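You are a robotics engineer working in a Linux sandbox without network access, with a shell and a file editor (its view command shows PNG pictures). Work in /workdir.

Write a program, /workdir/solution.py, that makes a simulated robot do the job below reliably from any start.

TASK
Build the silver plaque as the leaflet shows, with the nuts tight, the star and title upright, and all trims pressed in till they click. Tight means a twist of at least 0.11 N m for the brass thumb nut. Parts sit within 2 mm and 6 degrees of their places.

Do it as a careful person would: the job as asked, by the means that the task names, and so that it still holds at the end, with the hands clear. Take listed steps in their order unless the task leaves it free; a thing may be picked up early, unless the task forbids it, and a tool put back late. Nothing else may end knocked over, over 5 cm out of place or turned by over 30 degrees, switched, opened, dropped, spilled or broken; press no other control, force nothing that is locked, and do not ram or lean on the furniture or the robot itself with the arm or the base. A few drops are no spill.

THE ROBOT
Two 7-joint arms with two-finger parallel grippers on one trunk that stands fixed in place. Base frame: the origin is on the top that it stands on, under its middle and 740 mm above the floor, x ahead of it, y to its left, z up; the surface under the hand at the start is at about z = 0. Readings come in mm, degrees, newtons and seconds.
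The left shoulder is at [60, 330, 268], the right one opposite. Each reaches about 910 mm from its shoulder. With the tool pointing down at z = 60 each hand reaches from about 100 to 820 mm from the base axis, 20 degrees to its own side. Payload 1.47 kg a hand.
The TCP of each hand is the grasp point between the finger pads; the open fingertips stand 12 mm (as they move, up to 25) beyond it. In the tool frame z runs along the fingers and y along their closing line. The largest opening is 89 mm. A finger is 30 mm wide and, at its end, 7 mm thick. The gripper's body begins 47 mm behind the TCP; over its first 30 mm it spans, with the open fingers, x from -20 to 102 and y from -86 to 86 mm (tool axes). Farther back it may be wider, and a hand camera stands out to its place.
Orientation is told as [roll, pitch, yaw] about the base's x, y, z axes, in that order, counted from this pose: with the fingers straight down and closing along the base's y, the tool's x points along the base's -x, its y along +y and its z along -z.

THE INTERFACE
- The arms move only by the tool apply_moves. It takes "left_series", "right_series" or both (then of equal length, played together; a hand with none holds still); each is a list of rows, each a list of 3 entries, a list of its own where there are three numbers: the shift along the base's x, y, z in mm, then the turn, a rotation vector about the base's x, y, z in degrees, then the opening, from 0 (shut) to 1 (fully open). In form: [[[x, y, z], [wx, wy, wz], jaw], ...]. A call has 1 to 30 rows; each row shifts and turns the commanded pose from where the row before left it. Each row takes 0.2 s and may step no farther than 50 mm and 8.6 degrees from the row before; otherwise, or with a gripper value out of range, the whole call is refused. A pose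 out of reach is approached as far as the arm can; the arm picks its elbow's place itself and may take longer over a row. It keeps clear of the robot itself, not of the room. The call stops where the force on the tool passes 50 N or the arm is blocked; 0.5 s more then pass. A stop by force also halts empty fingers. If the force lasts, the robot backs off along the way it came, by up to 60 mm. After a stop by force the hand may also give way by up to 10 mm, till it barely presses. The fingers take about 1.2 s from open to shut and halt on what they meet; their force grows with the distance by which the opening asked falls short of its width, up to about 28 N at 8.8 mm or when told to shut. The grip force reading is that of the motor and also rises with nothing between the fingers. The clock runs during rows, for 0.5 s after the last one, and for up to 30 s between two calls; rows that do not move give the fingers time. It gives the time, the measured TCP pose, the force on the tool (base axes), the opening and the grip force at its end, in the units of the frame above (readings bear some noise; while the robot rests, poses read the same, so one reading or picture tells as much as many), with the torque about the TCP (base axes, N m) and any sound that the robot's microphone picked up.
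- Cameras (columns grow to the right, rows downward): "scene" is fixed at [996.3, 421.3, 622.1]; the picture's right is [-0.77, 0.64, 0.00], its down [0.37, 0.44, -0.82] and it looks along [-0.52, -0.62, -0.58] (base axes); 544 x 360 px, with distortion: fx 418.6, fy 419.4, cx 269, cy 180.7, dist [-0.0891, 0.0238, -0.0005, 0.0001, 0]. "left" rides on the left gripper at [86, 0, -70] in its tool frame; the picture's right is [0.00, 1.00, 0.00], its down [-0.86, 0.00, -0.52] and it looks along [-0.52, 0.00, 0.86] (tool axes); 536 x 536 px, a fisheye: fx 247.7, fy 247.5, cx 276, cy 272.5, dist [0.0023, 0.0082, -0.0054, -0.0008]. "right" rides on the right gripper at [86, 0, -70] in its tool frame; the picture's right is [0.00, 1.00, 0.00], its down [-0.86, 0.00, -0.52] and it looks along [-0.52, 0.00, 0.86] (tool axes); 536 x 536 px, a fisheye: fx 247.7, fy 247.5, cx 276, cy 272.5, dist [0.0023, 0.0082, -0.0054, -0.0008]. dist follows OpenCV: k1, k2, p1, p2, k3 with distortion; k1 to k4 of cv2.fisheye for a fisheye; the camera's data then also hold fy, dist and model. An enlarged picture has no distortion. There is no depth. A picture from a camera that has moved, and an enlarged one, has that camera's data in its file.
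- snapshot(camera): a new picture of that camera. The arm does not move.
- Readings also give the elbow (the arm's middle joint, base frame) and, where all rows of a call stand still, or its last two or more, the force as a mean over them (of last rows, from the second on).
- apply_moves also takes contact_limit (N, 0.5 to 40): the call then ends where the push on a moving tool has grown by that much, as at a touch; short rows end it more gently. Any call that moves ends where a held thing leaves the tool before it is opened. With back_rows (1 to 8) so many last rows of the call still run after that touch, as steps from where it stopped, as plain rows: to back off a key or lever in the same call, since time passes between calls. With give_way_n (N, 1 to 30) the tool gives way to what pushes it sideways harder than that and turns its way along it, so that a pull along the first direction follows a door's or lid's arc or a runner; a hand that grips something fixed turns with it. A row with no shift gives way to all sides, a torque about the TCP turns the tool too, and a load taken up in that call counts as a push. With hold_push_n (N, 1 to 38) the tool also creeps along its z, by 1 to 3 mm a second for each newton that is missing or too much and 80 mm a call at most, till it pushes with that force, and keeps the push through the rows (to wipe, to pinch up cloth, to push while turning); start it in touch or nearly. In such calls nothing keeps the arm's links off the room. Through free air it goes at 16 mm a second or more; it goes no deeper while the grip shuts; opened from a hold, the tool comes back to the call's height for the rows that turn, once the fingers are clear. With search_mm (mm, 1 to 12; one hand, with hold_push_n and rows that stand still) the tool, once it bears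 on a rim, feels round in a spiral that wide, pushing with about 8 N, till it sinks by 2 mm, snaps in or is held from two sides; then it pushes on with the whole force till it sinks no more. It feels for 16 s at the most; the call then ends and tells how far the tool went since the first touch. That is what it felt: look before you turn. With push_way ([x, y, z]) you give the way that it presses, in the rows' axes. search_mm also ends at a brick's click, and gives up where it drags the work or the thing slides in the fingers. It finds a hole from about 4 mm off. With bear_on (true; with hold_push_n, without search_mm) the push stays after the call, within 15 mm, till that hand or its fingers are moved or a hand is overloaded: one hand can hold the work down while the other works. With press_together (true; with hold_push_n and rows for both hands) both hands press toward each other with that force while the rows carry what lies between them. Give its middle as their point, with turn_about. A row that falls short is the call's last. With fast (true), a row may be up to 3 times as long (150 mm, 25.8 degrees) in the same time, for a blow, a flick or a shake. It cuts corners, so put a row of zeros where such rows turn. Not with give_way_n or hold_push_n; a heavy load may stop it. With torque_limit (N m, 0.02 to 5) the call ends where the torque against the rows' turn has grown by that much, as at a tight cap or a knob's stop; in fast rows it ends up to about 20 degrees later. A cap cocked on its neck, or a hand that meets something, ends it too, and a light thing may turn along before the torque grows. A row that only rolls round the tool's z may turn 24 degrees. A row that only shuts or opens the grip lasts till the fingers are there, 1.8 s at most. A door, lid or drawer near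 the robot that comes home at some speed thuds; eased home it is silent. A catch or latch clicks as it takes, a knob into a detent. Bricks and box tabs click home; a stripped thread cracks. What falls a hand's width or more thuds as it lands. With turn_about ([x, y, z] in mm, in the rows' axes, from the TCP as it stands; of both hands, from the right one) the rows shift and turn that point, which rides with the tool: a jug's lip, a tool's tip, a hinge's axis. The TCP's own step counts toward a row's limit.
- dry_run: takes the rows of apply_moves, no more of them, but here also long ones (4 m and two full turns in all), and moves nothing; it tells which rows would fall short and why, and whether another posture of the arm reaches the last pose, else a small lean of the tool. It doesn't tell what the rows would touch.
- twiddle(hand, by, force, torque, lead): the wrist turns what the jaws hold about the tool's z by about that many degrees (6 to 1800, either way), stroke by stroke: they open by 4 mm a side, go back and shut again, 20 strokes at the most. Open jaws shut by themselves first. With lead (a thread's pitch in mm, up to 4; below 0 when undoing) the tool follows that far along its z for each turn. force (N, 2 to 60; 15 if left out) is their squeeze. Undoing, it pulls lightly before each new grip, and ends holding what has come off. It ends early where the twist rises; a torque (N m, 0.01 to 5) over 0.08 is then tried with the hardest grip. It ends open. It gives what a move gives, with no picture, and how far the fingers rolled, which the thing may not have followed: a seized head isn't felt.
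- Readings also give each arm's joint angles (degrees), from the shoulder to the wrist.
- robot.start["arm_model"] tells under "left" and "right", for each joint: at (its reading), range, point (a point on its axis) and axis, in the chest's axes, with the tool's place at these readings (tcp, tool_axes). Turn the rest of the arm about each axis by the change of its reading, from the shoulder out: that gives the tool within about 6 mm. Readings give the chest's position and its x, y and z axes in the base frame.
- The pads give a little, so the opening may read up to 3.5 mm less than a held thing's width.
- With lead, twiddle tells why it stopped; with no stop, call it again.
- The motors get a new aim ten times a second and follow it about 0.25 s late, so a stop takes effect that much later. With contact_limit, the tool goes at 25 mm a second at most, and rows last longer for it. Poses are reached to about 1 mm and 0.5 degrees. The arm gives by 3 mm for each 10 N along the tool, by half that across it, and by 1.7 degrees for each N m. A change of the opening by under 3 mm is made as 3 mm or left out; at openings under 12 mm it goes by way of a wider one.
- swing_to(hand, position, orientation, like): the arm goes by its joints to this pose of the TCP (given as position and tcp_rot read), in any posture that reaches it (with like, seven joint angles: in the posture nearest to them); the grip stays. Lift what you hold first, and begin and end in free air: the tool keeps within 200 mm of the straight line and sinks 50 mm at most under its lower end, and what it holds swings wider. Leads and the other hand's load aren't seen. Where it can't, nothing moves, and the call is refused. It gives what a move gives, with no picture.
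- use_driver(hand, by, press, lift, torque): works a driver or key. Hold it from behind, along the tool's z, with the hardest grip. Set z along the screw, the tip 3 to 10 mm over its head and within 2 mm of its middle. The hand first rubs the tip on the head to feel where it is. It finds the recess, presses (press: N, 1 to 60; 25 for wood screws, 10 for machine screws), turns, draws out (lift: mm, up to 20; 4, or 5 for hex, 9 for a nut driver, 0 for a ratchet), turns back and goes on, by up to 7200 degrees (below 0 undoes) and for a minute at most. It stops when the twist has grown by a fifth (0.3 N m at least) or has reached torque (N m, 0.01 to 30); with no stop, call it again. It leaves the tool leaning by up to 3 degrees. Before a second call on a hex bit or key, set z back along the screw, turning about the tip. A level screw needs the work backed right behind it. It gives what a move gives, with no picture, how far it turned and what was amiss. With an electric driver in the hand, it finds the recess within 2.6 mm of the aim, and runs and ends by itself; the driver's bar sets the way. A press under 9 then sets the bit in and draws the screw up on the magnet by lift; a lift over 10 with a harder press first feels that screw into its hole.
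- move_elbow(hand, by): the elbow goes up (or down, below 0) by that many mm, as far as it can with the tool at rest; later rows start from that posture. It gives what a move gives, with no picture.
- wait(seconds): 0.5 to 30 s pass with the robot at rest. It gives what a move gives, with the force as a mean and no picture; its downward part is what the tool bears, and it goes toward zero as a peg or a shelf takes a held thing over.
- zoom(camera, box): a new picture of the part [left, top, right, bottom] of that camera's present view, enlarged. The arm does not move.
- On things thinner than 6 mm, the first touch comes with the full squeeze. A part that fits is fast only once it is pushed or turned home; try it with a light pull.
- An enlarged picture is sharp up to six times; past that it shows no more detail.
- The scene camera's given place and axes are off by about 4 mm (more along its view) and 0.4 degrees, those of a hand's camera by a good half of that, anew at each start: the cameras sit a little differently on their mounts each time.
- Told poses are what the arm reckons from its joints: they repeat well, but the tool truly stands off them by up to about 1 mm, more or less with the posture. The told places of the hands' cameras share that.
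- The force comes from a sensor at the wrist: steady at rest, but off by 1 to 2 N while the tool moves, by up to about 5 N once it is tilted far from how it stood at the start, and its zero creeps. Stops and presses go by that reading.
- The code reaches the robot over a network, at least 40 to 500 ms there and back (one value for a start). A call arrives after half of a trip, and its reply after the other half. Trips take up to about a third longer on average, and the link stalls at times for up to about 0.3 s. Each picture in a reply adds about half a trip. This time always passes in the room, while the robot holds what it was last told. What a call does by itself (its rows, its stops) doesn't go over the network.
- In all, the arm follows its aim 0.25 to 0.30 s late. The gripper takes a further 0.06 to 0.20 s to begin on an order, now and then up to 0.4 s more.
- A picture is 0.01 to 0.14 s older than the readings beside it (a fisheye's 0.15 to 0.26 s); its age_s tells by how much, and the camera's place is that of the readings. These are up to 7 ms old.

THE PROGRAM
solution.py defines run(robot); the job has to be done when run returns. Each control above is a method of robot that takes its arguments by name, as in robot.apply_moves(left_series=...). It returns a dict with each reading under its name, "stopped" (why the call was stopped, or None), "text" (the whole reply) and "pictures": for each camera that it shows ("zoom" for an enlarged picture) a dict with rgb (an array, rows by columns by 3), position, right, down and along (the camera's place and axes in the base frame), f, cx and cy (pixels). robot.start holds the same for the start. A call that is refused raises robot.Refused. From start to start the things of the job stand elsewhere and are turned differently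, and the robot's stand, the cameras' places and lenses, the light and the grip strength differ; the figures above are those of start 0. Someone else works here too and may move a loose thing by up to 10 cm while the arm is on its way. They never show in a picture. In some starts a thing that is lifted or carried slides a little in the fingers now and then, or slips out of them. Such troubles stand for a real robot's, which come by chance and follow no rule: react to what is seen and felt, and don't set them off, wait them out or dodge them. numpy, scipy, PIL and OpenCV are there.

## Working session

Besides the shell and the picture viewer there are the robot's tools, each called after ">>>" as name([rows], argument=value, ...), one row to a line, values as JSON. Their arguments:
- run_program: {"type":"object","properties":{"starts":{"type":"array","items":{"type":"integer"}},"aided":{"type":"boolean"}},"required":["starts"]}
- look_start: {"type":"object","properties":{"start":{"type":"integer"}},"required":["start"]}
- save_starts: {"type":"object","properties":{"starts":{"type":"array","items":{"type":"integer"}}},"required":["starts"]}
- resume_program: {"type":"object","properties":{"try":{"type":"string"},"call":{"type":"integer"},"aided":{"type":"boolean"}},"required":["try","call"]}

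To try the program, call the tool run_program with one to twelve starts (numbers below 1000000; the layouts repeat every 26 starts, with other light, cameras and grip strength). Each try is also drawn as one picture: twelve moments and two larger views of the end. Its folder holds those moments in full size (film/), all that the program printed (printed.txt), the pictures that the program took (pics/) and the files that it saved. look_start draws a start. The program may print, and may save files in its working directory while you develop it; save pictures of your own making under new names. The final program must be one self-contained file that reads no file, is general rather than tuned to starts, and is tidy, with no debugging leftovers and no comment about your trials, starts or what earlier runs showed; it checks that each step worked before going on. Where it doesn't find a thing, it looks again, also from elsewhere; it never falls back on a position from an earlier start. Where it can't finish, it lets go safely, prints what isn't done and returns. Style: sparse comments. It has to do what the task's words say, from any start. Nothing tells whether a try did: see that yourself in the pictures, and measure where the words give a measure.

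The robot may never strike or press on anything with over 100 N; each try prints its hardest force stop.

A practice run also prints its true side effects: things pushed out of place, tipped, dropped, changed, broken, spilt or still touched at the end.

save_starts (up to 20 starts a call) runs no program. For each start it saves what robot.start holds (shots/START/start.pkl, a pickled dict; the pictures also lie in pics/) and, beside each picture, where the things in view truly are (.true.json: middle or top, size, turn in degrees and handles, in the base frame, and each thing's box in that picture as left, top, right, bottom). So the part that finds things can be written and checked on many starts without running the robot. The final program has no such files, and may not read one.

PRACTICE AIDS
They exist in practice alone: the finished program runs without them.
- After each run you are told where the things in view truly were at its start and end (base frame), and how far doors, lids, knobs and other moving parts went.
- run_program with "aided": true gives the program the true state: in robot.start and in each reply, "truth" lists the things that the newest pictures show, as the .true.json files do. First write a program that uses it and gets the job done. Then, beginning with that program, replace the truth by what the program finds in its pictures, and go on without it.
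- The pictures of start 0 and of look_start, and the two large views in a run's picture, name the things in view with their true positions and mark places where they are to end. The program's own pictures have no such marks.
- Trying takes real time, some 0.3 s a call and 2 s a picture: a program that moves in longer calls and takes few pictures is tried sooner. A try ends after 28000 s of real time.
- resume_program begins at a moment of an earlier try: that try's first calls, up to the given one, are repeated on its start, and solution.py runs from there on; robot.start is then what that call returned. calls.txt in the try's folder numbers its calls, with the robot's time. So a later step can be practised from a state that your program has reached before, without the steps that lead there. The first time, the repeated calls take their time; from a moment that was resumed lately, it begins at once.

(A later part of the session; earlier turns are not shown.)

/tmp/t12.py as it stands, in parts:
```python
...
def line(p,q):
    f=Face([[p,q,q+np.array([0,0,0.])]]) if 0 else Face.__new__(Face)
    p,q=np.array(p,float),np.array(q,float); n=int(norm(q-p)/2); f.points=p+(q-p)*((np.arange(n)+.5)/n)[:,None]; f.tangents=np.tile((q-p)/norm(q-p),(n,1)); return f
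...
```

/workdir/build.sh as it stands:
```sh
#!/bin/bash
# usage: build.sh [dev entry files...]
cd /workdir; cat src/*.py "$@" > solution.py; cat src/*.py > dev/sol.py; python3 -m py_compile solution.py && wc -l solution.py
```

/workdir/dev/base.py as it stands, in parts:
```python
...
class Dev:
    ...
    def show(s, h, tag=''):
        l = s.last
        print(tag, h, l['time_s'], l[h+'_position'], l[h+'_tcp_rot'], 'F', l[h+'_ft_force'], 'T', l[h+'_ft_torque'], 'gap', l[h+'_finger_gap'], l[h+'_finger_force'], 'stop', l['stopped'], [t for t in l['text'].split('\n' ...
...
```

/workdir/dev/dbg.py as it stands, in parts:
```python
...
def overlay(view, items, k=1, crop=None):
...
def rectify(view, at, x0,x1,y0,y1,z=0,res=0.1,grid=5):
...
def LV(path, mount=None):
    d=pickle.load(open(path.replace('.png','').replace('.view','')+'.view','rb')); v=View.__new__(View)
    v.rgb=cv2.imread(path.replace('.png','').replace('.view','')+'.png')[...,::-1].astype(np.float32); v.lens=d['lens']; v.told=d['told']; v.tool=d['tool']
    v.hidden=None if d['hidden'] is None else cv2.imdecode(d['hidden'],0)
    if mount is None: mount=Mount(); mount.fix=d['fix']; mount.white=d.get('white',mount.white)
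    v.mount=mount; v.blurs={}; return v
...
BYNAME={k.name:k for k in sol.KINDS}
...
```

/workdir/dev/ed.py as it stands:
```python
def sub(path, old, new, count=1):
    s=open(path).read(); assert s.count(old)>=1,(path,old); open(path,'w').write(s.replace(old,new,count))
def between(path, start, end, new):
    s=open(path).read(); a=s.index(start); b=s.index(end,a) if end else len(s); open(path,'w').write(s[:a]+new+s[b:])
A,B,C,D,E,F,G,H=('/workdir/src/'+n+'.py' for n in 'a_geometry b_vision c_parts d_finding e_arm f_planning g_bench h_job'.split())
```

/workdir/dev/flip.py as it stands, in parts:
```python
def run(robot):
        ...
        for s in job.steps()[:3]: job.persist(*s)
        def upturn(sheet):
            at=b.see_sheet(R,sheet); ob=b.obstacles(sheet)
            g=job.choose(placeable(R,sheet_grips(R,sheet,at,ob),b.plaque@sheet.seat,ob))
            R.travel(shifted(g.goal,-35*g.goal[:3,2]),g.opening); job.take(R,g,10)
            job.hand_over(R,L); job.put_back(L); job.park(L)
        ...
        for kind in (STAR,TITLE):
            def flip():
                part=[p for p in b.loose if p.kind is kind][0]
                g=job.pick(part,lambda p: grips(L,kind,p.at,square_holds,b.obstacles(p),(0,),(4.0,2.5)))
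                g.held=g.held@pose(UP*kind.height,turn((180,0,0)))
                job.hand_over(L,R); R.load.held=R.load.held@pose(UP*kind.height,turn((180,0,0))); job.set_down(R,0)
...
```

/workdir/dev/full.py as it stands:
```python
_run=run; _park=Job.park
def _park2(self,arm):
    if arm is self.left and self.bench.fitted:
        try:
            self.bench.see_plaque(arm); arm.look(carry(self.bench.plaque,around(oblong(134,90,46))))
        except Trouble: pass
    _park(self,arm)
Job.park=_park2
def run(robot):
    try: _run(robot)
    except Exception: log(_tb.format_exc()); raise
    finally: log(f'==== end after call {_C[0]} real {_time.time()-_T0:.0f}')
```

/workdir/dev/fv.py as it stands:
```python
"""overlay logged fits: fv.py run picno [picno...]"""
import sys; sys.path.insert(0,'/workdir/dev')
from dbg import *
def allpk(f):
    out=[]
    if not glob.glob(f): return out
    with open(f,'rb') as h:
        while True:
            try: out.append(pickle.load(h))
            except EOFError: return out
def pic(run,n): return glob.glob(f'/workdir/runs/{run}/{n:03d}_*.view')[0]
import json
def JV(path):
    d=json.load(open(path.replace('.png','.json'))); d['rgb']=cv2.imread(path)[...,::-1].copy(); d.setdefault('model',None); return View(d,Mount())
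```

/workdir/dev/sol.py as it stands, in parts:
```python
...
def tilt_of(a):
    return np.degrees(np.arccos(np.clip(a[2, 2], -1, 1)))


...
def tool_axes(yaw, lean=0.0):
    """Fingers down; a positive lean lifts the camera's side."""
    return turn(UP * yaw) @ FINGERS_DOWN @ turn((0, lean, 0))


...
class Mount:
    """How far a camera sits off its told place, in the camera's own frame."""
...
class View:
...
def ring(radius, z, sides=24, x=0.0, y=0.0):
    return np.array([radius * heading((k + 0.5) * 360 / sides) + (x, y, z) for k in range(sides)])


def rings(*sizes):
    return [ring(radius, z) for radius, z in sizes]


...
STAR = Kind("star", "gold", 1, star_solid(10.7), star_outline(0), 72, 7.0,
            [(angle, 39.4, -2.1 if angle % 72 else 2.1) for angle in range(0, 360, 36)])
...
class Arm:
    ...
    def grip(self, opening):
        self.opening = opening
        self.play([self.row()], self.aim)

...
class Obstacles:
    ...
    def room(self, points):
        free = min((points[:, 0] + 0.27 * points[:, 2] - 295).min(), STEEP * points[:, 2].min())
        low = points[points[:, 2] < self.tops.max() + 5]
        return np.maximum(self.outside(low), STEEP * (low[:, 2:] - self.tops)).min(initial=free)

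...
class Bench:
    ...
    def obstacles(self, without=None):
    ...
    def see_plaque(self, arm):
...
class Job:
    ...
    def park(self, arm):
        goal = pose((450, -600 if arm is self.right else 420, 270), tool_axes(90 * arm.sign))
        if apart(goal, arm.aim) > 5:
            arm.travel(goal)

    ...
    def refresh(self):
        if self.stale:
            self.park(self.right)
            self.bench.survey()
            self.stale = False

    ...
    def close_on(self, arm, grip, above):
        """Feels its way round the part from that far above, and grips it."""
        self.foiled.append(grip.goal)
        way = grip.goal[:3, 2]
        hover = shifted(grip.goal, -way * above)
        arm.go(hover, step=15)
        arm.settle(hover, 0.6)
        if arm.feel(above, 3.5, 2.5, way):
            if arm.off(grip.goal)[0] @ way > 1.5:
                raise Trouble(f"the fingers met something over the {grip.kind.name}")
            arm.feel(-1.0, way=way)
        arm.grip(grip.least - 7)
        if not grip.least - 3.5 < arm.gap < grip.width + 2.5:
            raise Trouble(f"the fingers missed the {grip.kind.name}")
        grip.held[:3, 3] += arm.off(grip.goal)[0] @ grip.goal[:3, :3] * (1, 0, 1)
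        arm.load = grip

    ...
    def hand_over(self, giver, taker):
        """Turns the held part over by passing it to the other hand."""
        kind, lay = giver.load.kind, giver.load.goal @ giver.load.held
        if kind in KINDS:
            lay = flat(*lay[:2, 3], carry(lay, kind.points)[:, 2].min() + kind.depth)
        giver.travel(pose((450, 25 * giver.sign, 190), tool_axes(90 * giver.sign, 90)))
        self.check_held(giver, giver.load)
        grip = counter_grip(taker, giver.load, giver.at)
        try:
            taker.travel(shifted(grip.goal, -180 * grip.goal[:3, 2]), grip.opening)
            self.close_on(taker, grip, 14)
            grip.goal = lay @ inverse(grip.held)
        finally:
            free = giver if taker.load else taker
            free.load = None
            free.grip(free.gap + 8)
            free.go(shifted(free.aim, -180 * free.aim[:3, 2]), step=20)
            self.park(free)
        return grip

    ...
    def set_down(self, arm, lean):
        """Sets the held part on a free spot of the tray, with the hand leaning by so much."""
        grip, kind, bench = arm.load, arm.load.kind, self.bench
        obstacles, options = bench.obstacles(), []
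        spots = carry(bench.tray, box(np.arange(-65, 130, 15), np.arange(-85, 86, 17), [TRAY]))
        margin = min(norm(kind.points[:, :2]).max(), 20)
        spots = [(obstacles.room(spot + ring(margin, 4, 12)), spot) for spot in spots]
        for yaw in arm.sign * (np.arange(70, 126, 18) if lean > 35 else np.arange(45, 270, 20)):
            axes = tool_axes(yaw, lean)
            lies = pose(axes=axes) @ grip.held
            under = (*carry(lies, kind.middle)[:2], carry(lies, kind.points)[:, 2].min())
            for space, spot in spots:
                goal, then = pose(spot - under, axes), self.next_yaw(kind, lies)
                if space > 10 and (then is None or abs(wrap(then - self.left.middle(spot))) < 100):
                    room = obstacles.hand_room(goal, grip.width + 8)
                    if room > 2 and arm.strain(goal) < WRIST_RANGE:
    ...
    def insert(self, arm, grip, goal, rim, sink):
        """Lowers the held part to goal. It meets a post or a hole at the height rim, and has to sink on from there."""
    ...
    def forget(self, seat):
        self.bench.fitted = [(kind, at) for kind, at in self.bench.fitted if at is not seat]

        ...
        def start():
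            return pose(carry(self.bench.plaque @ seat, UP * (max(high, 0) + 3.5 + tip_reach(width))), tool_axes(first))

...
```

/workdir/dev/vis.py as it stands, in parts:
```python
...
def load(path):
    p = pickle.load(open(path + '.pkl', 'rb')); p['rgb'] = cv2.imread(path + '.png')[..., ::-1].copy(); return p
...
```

```bash
cd /workdir && awk '/^==== step/{on=($4=="flip")} on' runs/035_start5/log.txt | cut -c1-210 | head -24; echo; awk '/^==== step/{on=($4=="flip"||$4=="tidy")} on' runs/035_start2/log.txt | grep -E 'TAKE|LOCATE (star|title)|TROUBLE|====|grip<close_on|feel<set_down' | cut -c1-150 | head -50
```

```text
==== step 6 flip after call 276 real 578
#277 480s l go<travel<confirm 10 [392.7, 185.4, 78.6] [-0.1, 0.2, 146.0] F [-0.1, -0.2, 0.1] Tz -0.01 gap 48.0 0.0 q [28, -5, -5, 150, -1, 34, -10] 
   pic 095_confirm
   fit confirm<pick<flip [391.89 185.15   6.  ] tilt 0 yaw 56.2 d [ 0.4   0.2   0.    0.    0.   -0.01] q 0.87
   TAKE star [392.66 186.7   32.79] yaw 146 held [-0.    2.1  26.79] open 48.4 score 7.2
#279 481s l go<close_on<take 4 [393.0, 186.0, 46.7] [-0.1, 0.2, 145.9] F [-0.3, 0.0, 0.2] Tz -0.01 gap 48.0 0.0 q [28, 1, -5, 151, 0, 28, -11] 
#280 482s l settle<close_on<take 3 [393.3, 186.2, 45.1] [0.2, -0.1, 146.4] F [-0.4, 0.1, -0.1] Tz -0.01 gap 48.0 0.0 q [28, 2, -5, 151, 1, 28, -11] 
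#281 484s l settle<close_on<take 3 [392.2, 186.9, 45.6] [0.0, -0.1, 146.3] F [-0.1, 0.0, 0.1] Tz -0.01 gap 48.0 0.1 q [28, 1, -5, 151, 0, 28, -10] 
#282 486s l feel<close_on<take 6 [392.4, 186.8, 32.8] [0.0, -0.1, 146.3] F [0.1, 0.1, 0.4] Tz -0.01 gap 48.0 0.0 q [28, 4, -5, 151, 1, 25, -11] 
#283 487s l grip<close_on<take 1 [392.4, 186.8, 32.9] [0.0, -0.1, 146.3] F [0.1, 0.2, 0.4] Tz -0.01 gap 39.6 27.0 q [28, 4, -5, 151, 1, 25, -11] 
#284 489s l feel<rise<take 4 [392.8, 187.2, 47.5] [0.0, -0.1, 146.3] F [-0.2, -0.1, 0.0] Tz -0.02 gap 39.6 27.2 q [28, 1, -5, 151, 0, 28, -10] 
#285 495s l go<travel<hand_over 23 [449.5, 25.3, 190.4] [51.6, 89.8, 141.8] F [0.1, 0.3, 0.2] Tz -0.09 gap 39.6 27.1 q [20, 18, -10, 136, 100, 88, -153] 
   pic 096_check_held
   fit check_held<hand_over<flip [ 3.02  2.   16.2 ] tilt 0 yaw -89.4 d [ 2.75 -0.1   0.    0.    0.    0.61] q 0.29
   fit check_held<hand_over<flip [ 1.77  1.72 13.62] tilt 39 yaw -89.2 d [  1.5   -0.38  -2.58  -0.   -39.24   0.81] q 0.50
#287 501s r go<travel<hand_over 24 [450.7, -197.7, 190.1] [-90.3, -0.2, -179.8] F [1.0, -0.2, -0.4] Tz 0.14 gap 51.6 0.0 q [15, 24, -34, 132, 80, 110, -66] 
#288 504s r go<close_on<hand_over 13 [449.7, -32.3, 190.4] [-90.3, -0.3, -179.8] F [1.4, 0.1, -0.3] Tz 0.21 gap 51.6 0.1 q [28, 19, -21, 136, 100, 93, -63] 
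#289 505s r settle<close_on<hand_over 3 [449.1, -31.6, 190.0] [-90.3, -0.2, -179.8] F [1.5, 0.1, -0.4] Tz 0.22 gap 51.6 0.0 q [28, 19, -21, 136, 100, 93, -63] 
#290 507s r feel<close_on<hand_over 6 [449.5, -18.3, 190.1] [-90.3, -0.2, -179.8] F [1.4, -0.3, -0.6] Tz 0.2 gap 51.6 0.0 q [31, 20, -22, 136, 103, 92, -63] 
#291 508s r grip<close_on<hand_over 1 [449.8, -18.7, 190.5] [-90.4, -0.2, -179.9] F [1.5, -2.5, 0.0] Tz 0.22 gap 34.8 0.3 q [31, 20, -22, 136, 103, 92, -63] 
#292 509s r grip<hand_over<flip 1 [449.5, -18.2, 190.1] [-90.4, -0.3, -179.9] F [1.3, -1.4, -1.7] Tz 0.22 gap 42.8 0.1 q [31, 20, -22, 136, 103, 92, -63] 
#293 512s r go<hand_over<flip 11 [450.1, -198.0, 190.6] [-90.3, -0.2, -179.9] F [1.3, 0.3, -0.8] Tz 0.2 gap 42.8 0.1 q [15, 24, -34, 132, 80, 110, -66] 
#294 518s r go<travel<park 24 [450.2, -600.8, 269.7] [0.2, -0.2, -89.8] F [0.2, 0.2, 0.2] Tz 0.01 gap 42.8 0.2 q [20, -1, -55, 111, -1, 70, -124] 
!!!! TROUBLE the fingers missed the star ['flip', 'hand_over', 'close_on']

==== step 6 flip after call 318 real 630
   TAKE star [506.55 199.46  32.79] yaw 100 held [-0.    2.1  26.79] open 48.4 score 7.2
#324 546s l grip<close_on<take 1 [506.9, 199.1, 33.1] [0.0, -0.2, 100.1] F [-0.3, 0.5, 0.7] Tz 0.03 gap 39.4 21.7 q [42, 20, -25, 129, 15, 33, -74] 
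#332 566s r grip<close_on<hand_over 1 [449.5, -18.9, 188.5] [-89.9, -0.2, 179.9] F [-1.0, 1.4, 1.6] Tz -0.24 gap 41.5 16.6 q [35, 20, -25, 136, 103, 9
#337 581s r feel<set_down<flip 6 [401.3, 116.2, 46.1] [-0.1, -0.1, 175.3] F [-0.1, 0.2, 0.6] Tz 0.01 gap 41.5 16.9 q [62, 32, -11, 106, 8, 43, 52] ['s
#338 582s r feel<set_down<flip 13 [402.2, 116.0, 45.6] [-0.1, -0.1, 175.3] F [0.0, 0.1, 1.6] Tz 0.0 gap 41.5 16.6 q [62, 32, -10, 106, 8, 43, 52] ['st
   LOCATE star [418.66 121.72  24.85] tilt 146 yaw 24.5 q 0.77 from [400.48 116.2   23.75]
==== step 7 tidy after call 347 real 697
   TAKE star [413.82 121.73  39.15] yaw 39 held [-3.74 -2.1  13.87] open 48.4 score -1.8
#354 615s l grip<close_on<take 1 [413.8, 121.7, 39.6] [0.1, -0.3, 39.5] F [0.0, 0.2, 1.0] Tz 0.04 gap 41.5 22.9 q [34, 10, -3, 141, 1, 29, -110] 
#365 638s r grip<close_on<hand_over 1 [450.6, -11.0, 199.1] [-57.5, 0.1, 175.6] F [-0.4, 0.3, 1.2] Tz -0.1 gap 41.5 21.8 q [54, 0, -30, 136, 84, 48, -
#371 654s r feel<set_down<tidy 6 [400.2, 116.5, 44.8] [0.1, -0.1, 174.9] F [-0.6, 0.1, 1.6] Tz 0.0 gap 41.5 22.4 q [66, 32, -15, 106, 11, 44, 50] ['st
#372 656s r feel<set_down<tidy 13 [400.3, 116.3, 44.9] [0.1, -0.1, 174.9] F [-0.6, 0.2, 1.5] Tz 0.0 gap 41.5 21.5 q [66, 32, -15, 106, 11, 44, 50] ['s
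   LOCATE star [399.47 116.16  19.29] tilt 47 yaw 29.9 q 0.73 from [401.14 117.09  24.24]
!!!! TROUBLE the star is no longer where it was ['tidy_all', '<genexpr>', 'tidy', 'set_down', 'look_again']
   LOCATE title [394.76 115.85  18.27] tilt 33 yaw -155.5 q 0.09 from [390.8  117.17  10.  ]
   LOCATE star [399.5  116.09  18.67] tilt 47 yaw 29.8 q 0.77 from [390.8  117.17  10.  ]
   TAKE star [394.4  115.49  43.66] yaw -163 held [ 5.04  2.09 24.65] open 48.4 score 5.5
#437 755s l grip<close_on<take 1 [394.4, 115.0, 43.5] [-0.3, -0.1, -162.5] F [0.2, -0.3, 1.0] Tz 0.04 gap 42.5 23.7 q [36, 7, -3, 144, 1, 29, 50] 
!!!! TROUBLE the fingers missed the star ['tidy_all', '<genexpr>', 'tidy', 'pick', '_take2', 'take', 'close_on']
   LOCATE title [393.39 111.4   13.96] tilt 30 yaw -144.7 q 0.12 from [390.2 117.9  10. ]
   LOCATE star [399.43 116.22  18.73] tilt 47 yaw 29.8 q 0.76 from [390.2 117.9  10. ]
   TAKE star [400.08 117.42  43.75] yaw -163 held [-0.98  2.09 24.67] open 48.4 score 5.0
#491 833s l grip<close_on<take 1 [400.1, 117.8, 43.6] [0.0, -0.3, -162.8] F [0.2, 0.6, 1.4] Tz 0.03 gap 42.5 22.8 q [38, 8, -6, 143, 2, 29, 48] 
!!!! TROUBLE the fingers missed the star ['tidy_all', '<genexpr>', 'tidy', 'pick', '_take2', 'take', 'close_on']
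   LOCATE title [393.2  111.95  14.77] tilt 34 yaw -143.6 q 0.12 from [390.2  118.16  10.  ]
   LOCATE star [398.58 117.04  18.3 ] tilt 47 yaw 30.1 q 0.75 from [390.2  118.16  10.  ]
   TAKE star [387.83 114.62  43.36] yaw -162 held [10.97  2.09 24.71] open 48.4 score 5.0
#545 911s l grip<close_on<take 1 [387.8, 114.5, 44.0] [-0.1, 0.2, -162.5] F [0.0, 0.1, 1.8] Tz 0.05 gap 42.5 22.8 q [41, 6, -8, 145, 1, 29, 50] 
!!!! TROUBLE the fingers missed the star ['tidy_all', '<genexpr>', 'tidy', 'pick', '_take2', 'take', 'close_on']
   LOCATE title [393.18 113.    13.56] tilt 29 yaw -142.9 q 0.13 from [390.2  118.52  10.  ]
   LOCATE star [398.42 117.66  18.63] tilt 47 yaw 31.1 q 0.77 from [390.2  118.52  10.  ]
   TAKE star [395.42 113.58  43.68] yaw 43 held [-4.99  2.09 24.7 ] open 48.4 score 5.4
#599 994s l grip<close_on<take 1 [395.5, 113.5, 44.1] [-0.2, 0.1, 43.6] F [-0.2, -0.2, 1.3] Tz 0.04 gap 42.5 22.5 q [75, 10, -41, 144, 13, 30, -113] 
!!!! TROUBLE the fingers missed the star ['tidy_all', '<genexpr>', 'tidy', 'pick', '_take2', 'take', 'close_on']
   LOCATE title [396.79 115.75  18.2 ] tilt 23 yaw -150.4 q 0.11 from [390.8  117.91  10.  ]
   LOCATE star [398.54 116.98  18.32] tilt 47 yaw 30.7 q 0.76 from [390.8  117.91  10.  ]
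   TAKE star [391.19 108.75  43.37] yaw 43 held [-10.99   2.09  24.7 ] open 48.4 score 5.0
#652 1078s l grip<close_on<take 1 [391.0, 108.4, 43.1] [-0.1, 0.2, 43.2] F [0.2, -0.1, 0.4] Tz 0.04 gap 42.5 27.7 q [56, 8, -22, 144, 6, 29, -108] 
!!!! TROUBLE the fingers missed the star ['tidy_all', '<genexpr>', 'tidy', 'pick', '_take2', 'take', 'close_on']
   LOCATE title [394.7  112.99  16.03] tilt 1 yaw -149.6 q 0.16 from [390.8  117.41  10.  ]
   LOCATE star [398.72 116.11  18.2 ] tilt 46 yaw 30.5 q 0.76 from [390.8  117.41  10.  ]
   TAKE star [400.22 116.16  43.32] yaw 44 held [ 1.12  2.09 24.8 ] open 48.4 score 5.1
#707 1164s l grip<close_on<take 1 [399.7, 116.0, 44.0] [0.0, 0.3, 43.7] F [0.4, 0.0, 1.4] Tz 0.04 gap 42.2 22.6 q [72, 10, -38, 143, 13, 30, -114] 
!!!! TROUBLE the fingers missed the star ['tidy_all', '<genexpr>', 'tidy', 'pick', '_take2', 'take', 'close_on']
==== step 8 flip after call 710 real 1299
   TAKE title [385.36 183.65  37.38] yaw 115 held [ 0.01  0.   26.58] open 26.0 score 7.2
#718 1179s l grip<close_on<take 1 [385.3, 183.5, 37.4] [0.2, 0.0, 115.0] F [0.5, 0.2, 0.5] Tz 0.04 gap 17.3 19.2 q [63, 2, -38, 152, 4, 26, -44] 
#731 1204s r grip<close_on<hand_over 1 [449.4, -19.6, 189.5] [-89.7, 0.0, -179.9] F [-1.2, 0.9, 1.0] Tz -0.25 gap 47.9 21.5 q [40, 21, -31, 136, 104, 
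#736 1220s r feel<set_down<flip 6 [386.2, 184.0, 38.5] [0.0, 0.1, 154.9] F [-0.8, 0.0, 0.2] Tz 0.0 gap 47.9 22.3 q [72, 41, -18, 92, 15, 49, 73] 
```

```bash
cd /workdir && python3 - <<'E'
import sys; sys.path.insert(0,'dev')
from ed import *
sub(H,'''        spots = [(obstacles.room(spot + ring(margin, 4, 12)), spot) for spot in spots]
''','''        spots = [(obstacles.room(spot + np.vstack(rings((margin, 4), (margin / 2, 4)))), spot) for spot in spots]
''')
sub(H,'''arm.gap < grip.width + 2.5:''','''arm.gap < grip.width + (4 if grip.kind is STAR else 2.5):''')
sub(H,'''tool_axes(90 * giver.sign, 90)))''','''tool_axes(90 * giver.sign, 88)))''')
sub(H,'''        if self.stale:
            self.bench.see_plaque(self.left)
            self.forget(seat)''','''        if self.stale:
            self.park(self.right)
            self.bench.see_plaque(self.left)
            self.forget(seat)''')
sub('dev/flip.py','''            def flip():
''','''            def flip():
                job.refresh()
''')
sub('dev/flip.py','''        def upturn(sheet):
''','''        def upturn(sheet):
            job.park(L)
''')
E
awk '/^==== step/{on=($3>=8)} on' runs/035_start2/log.txt | grep -E -A3 'TAKE title' | grep -E 'TAKE|LOCATE title' | cut -c1-150;  awk '/^==== step/{on=($3>=8)} on' runs/035_start2/log.txt | grep -E 'hand_over|set_down' | grep -E 'grip<close|feel<set|fit' | cut -c1-170
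```

```text
   TAKE title [385.36 183.65  37.38] yaw 115 held [ 0.01  0.   26.58] open 26.0 score 7.2
   TAKE title [388.28 182.95  31.73] yaw 65 held [ 0.11  0.   16.88] open 26.0 score -9.3
   fit check_held<hand_over<flip [-0.31  1.   18.6 ] tilt 0 yaw 90.0 d [-0.2  1.   0.   0.   0.   0. ] q 0.78
   fit check_held<hand_over<flip [-0.52  1.   18.89] tilt 0 yaw 90.0 d [-0.41  1.    0.29 -0.    0.26  0.  ] q 0.79
#731 1204s r grip<close_on<hand_over 1 [449.4, -19.6, 189.5] [-89.7, 0.0, -179.9] F [-1.2, 0.9, 1.0] Tz -0.25 gap 47.9 21.5 q [40, 21, -31, 136, 104, 94, -62] 
#736 1220s r feel<set_down<flip 6 [386.2, 184.0, 38.5] [0.0, 0.1, 154.9] F [-0.8, 0.0, 0.2] Tz 0.0 gap 47.9 22.3 q [72, 41, -18, 92, 15, 49, 73] 
#737 1224s r feel<set_down<flip 13 [386.5, 184.2, 30.5] [0.0, 0.2, 154.9] F [-0.8, 0.0, 0.7] Tz 0.0 gap 47.9 21.3 q [72, 42, -18, 92, 16, 48, 73] ['stopped in row 13 (rig
   fit check_held<hand_over<tidy [-0.52  0.99 16.95] tilt 1 yaw 90.0 d [-0.5   0.99  0.    0.    0.    0.  ] q 0.86
   fit check_held<hand_over<tidy [-1.02  0.99 17.55] tilt 1 yaw 90.0 d [-1.    0.99  0.6   0.    0.34 -0.  ] q 0.95
#812 1345s r grip<close_on<hand_over 1 [449.7, -18.5, 189.4] [-91.0, 0.0, 179.8] F [0.1, -0.3, 1.1] Tz -0.27 gap 47.9 21.3 q [32, 20, -22, 136, 103, 93, -64] 
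#817 1361s r feel<set_down<tidy 6 [385.0, 184.0, 43.2] [0.0, 0.0, 174.7] F [-0.5, 0.2, 0.4] Tz 0.0 gap 47.9 22.1 q [63, 39, -6, 93, 6, 48, 60] 
#818 1365s r feel<set_down<tidy 13 [385.2, 183.9, 34.2] [0.0, 0.0, 174.7] F [-0.6, 0.0, 0.5] Tz 0.0 gap 47.9 21.8 q [63, 40, -6, 93, 6, 47, 60] ['stopped in row 13 (right
```

```bash
cd /workdir; ls shots | tr '\n' ' '; python3 - <<'E'
import json,glob
for s in range(26):
    for f in glob.glob(f'/workdir/shots/{s}/pics/*scene*.true.json'):
        d=json.load(open(f)); d=d if isinstance(d,list) else d.get('things',d)
        if s==0: print([t.get('name') for t in d])
        for t in d:
            if 'leaf' in t.get('name','') or 'mat' in t.get('name','') or 'tray' in t.get('name',''): print(s,{k:v for k,v in t.items() if k!='box'})
E
```

```text
0 1 10 11 12 13 14 15 16 17 18 19 2 20 21 22 23 24 25 3 4 5 6 7 8 9 ['plaque back', 'brown window card', 'black window card', 'blue window card', 'red window card', 'silver window card', 'mirror tile', 'black collar', 'black collar', 'black collar', 'black collar', 'brass thumb nut', 'brass thumb nut', 'brass thumb nut', 'brass thumb nut', 'blue gem stud']
```

View /workdir/start0/pics/000_scene.png

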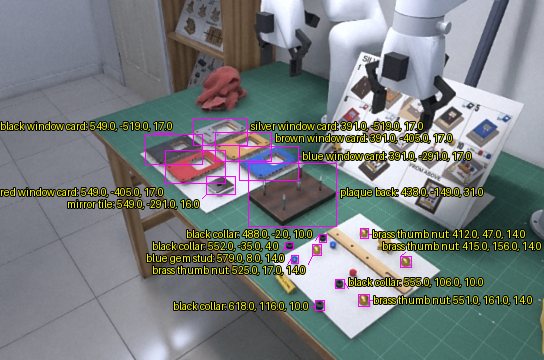

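```bash
cd /workdir && python3 - <<'E'
import sys; sys.path.insert(0,'/workdir/dev')
from fv import *
ims=[]
for d in sorted(glob.glob('/workdir/runs/03[34]_*')):
    run=d.split('/')[-1]; seen=set()
    for n,name,rough,at,q in allpk(d+'/locs.pkl'):
        if at is not None and q>.4 and at[0,3]<322 and (name,round(at[1,3]/20)) not in seen:
            seen.add((name,round(at[1,3]/20))); print(run,n,name,at[:3,3],round(tilt_of(at)),round(q,2))
            if len(ims)<8 and at[0,3]<312: ims.append(overlay(LV(pic(run,n)),[(BYNAME[name].solid,at)],1))
show(ims,4,380)
E
grep -c DROP runs/03[34]_*/log.txt | awk -F: '{s+=$2} END{print s}'
```

```text
033_start22 209 red gem [303.84  47.73  11.15] 180 0.77
034_start0 149 nut [312.99  -9.76   8.4 ] 88 0.84
034_start2 225 nut [275.51 -30.44   9.03] 88 0.8
034_start4 87 star [318.86 440.61  -1.04] 0 0.85
198
```

View /workdir/v/a.png

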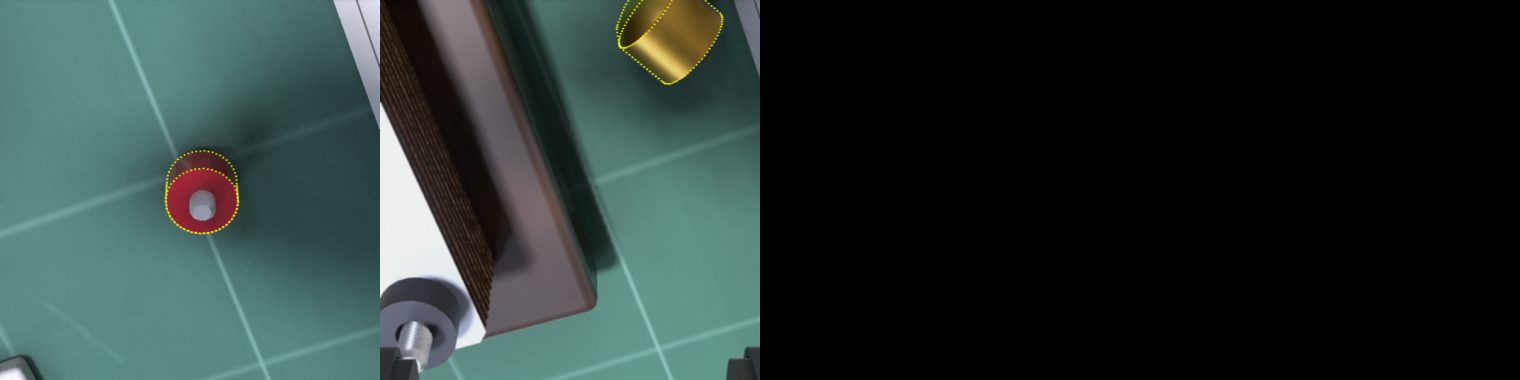

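```bash
cd /workdir && python3 - <<'E'
import sys; sys.path.insert(0,'/workdir/dev')
from fv import *
ims=[]
for s in range(0,26,1):
    st=pickle.load(open(f'/workdir/shots/{s}/start.pkl','rb'))
    v=View(st['pictures']['left'],Mount())
    im=rectify(v,np.eye(4),220,340,-300,400,0,1.0,0)
    for x in (270,295): cv2.line(im,(x-220,0),(x-220,700),(0,0,255) if x==295 else (0,255,255),1)
    cv2.putText(im,str(s),(85,20),0,0.7,(0,0,255),2)
    ims.append(im)
cv2.imwrite('/workdir/v/a.png',np.vstack([np.hstack(ims[:13]),np.hstack(ims[13:])]))
E
```

```text
(no output)
```

View /workdir/v/a.png

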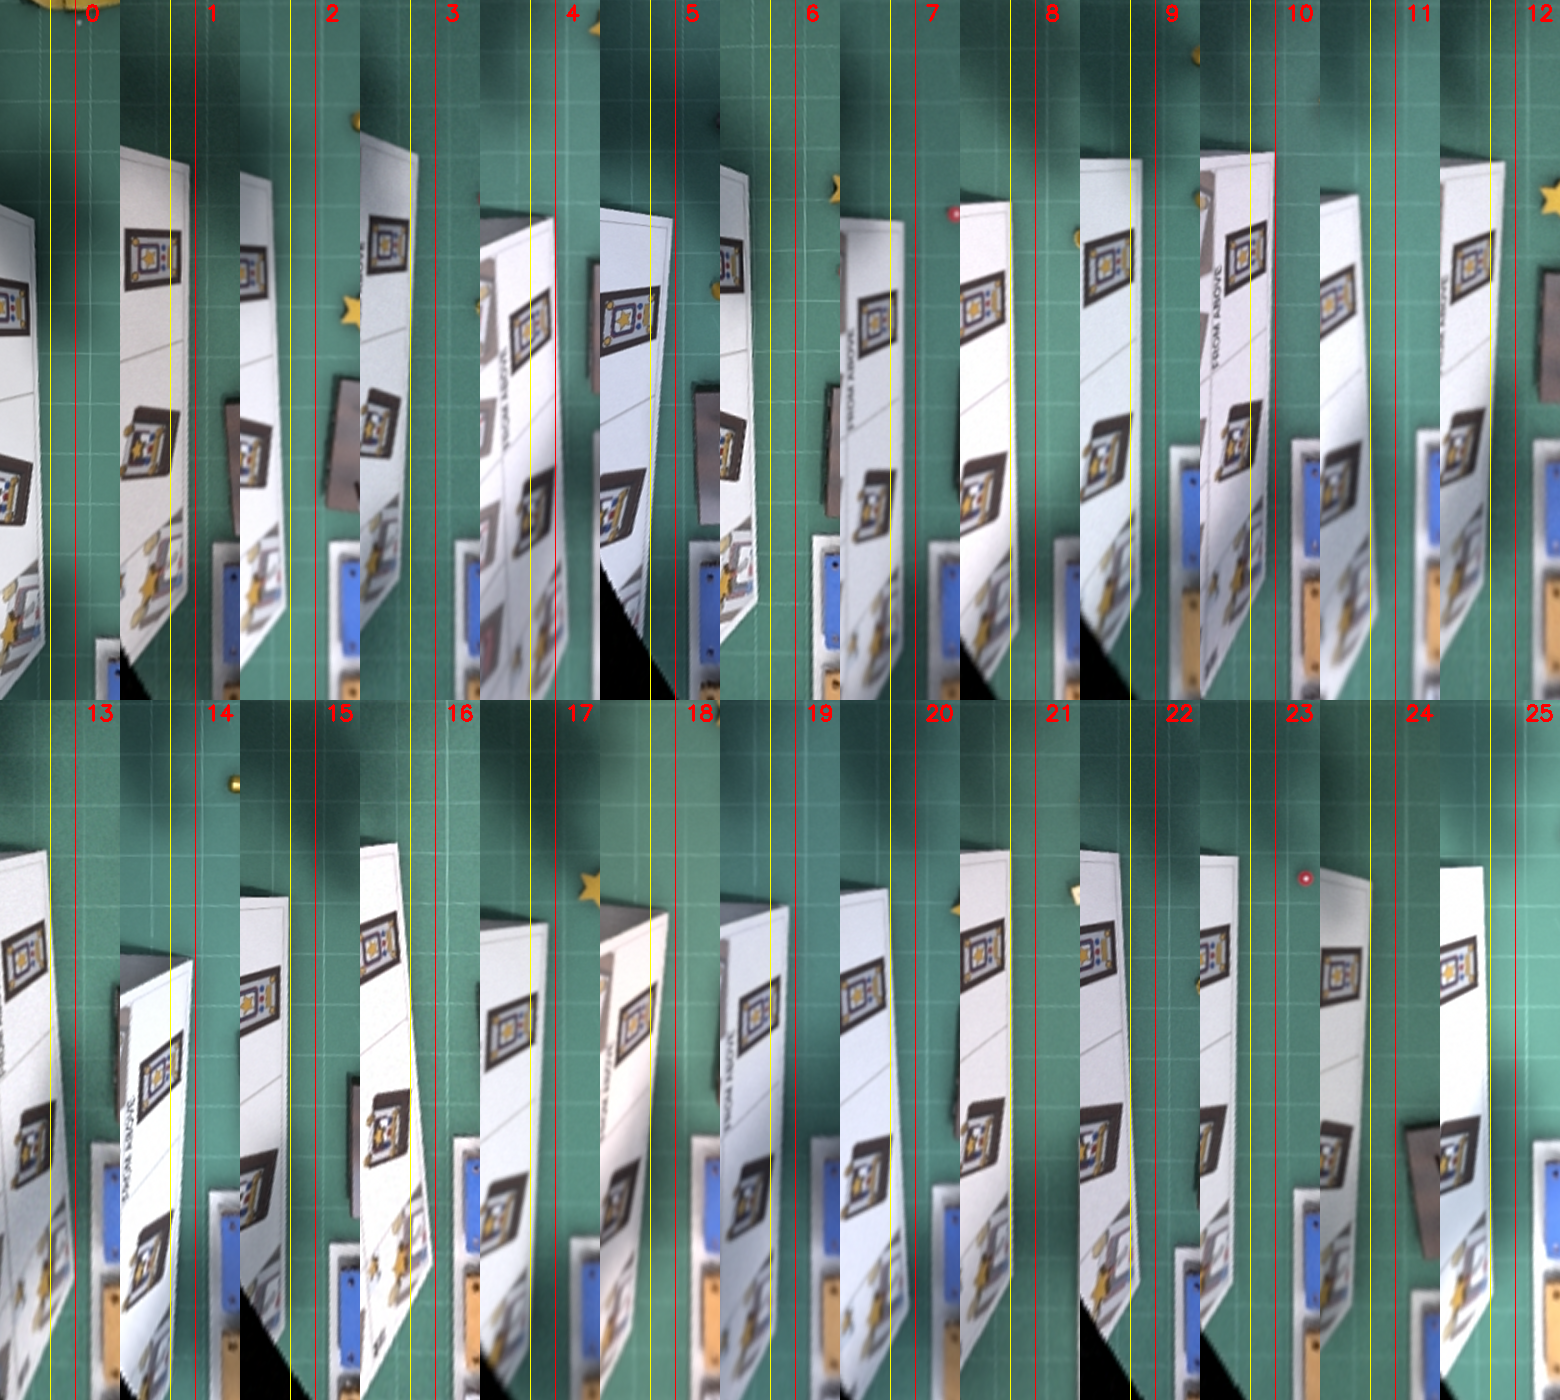

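```bash
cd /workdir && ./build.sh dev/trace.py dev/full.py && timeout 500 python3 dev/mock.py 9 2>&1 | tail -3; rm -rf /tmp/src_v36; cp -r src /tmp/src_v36
```

```text
2242 solution.py
layout 9 robot s 936 calls 453 cpu 65 swings 13 {('r', 'park'): (9, [60, -22, -84])}
```

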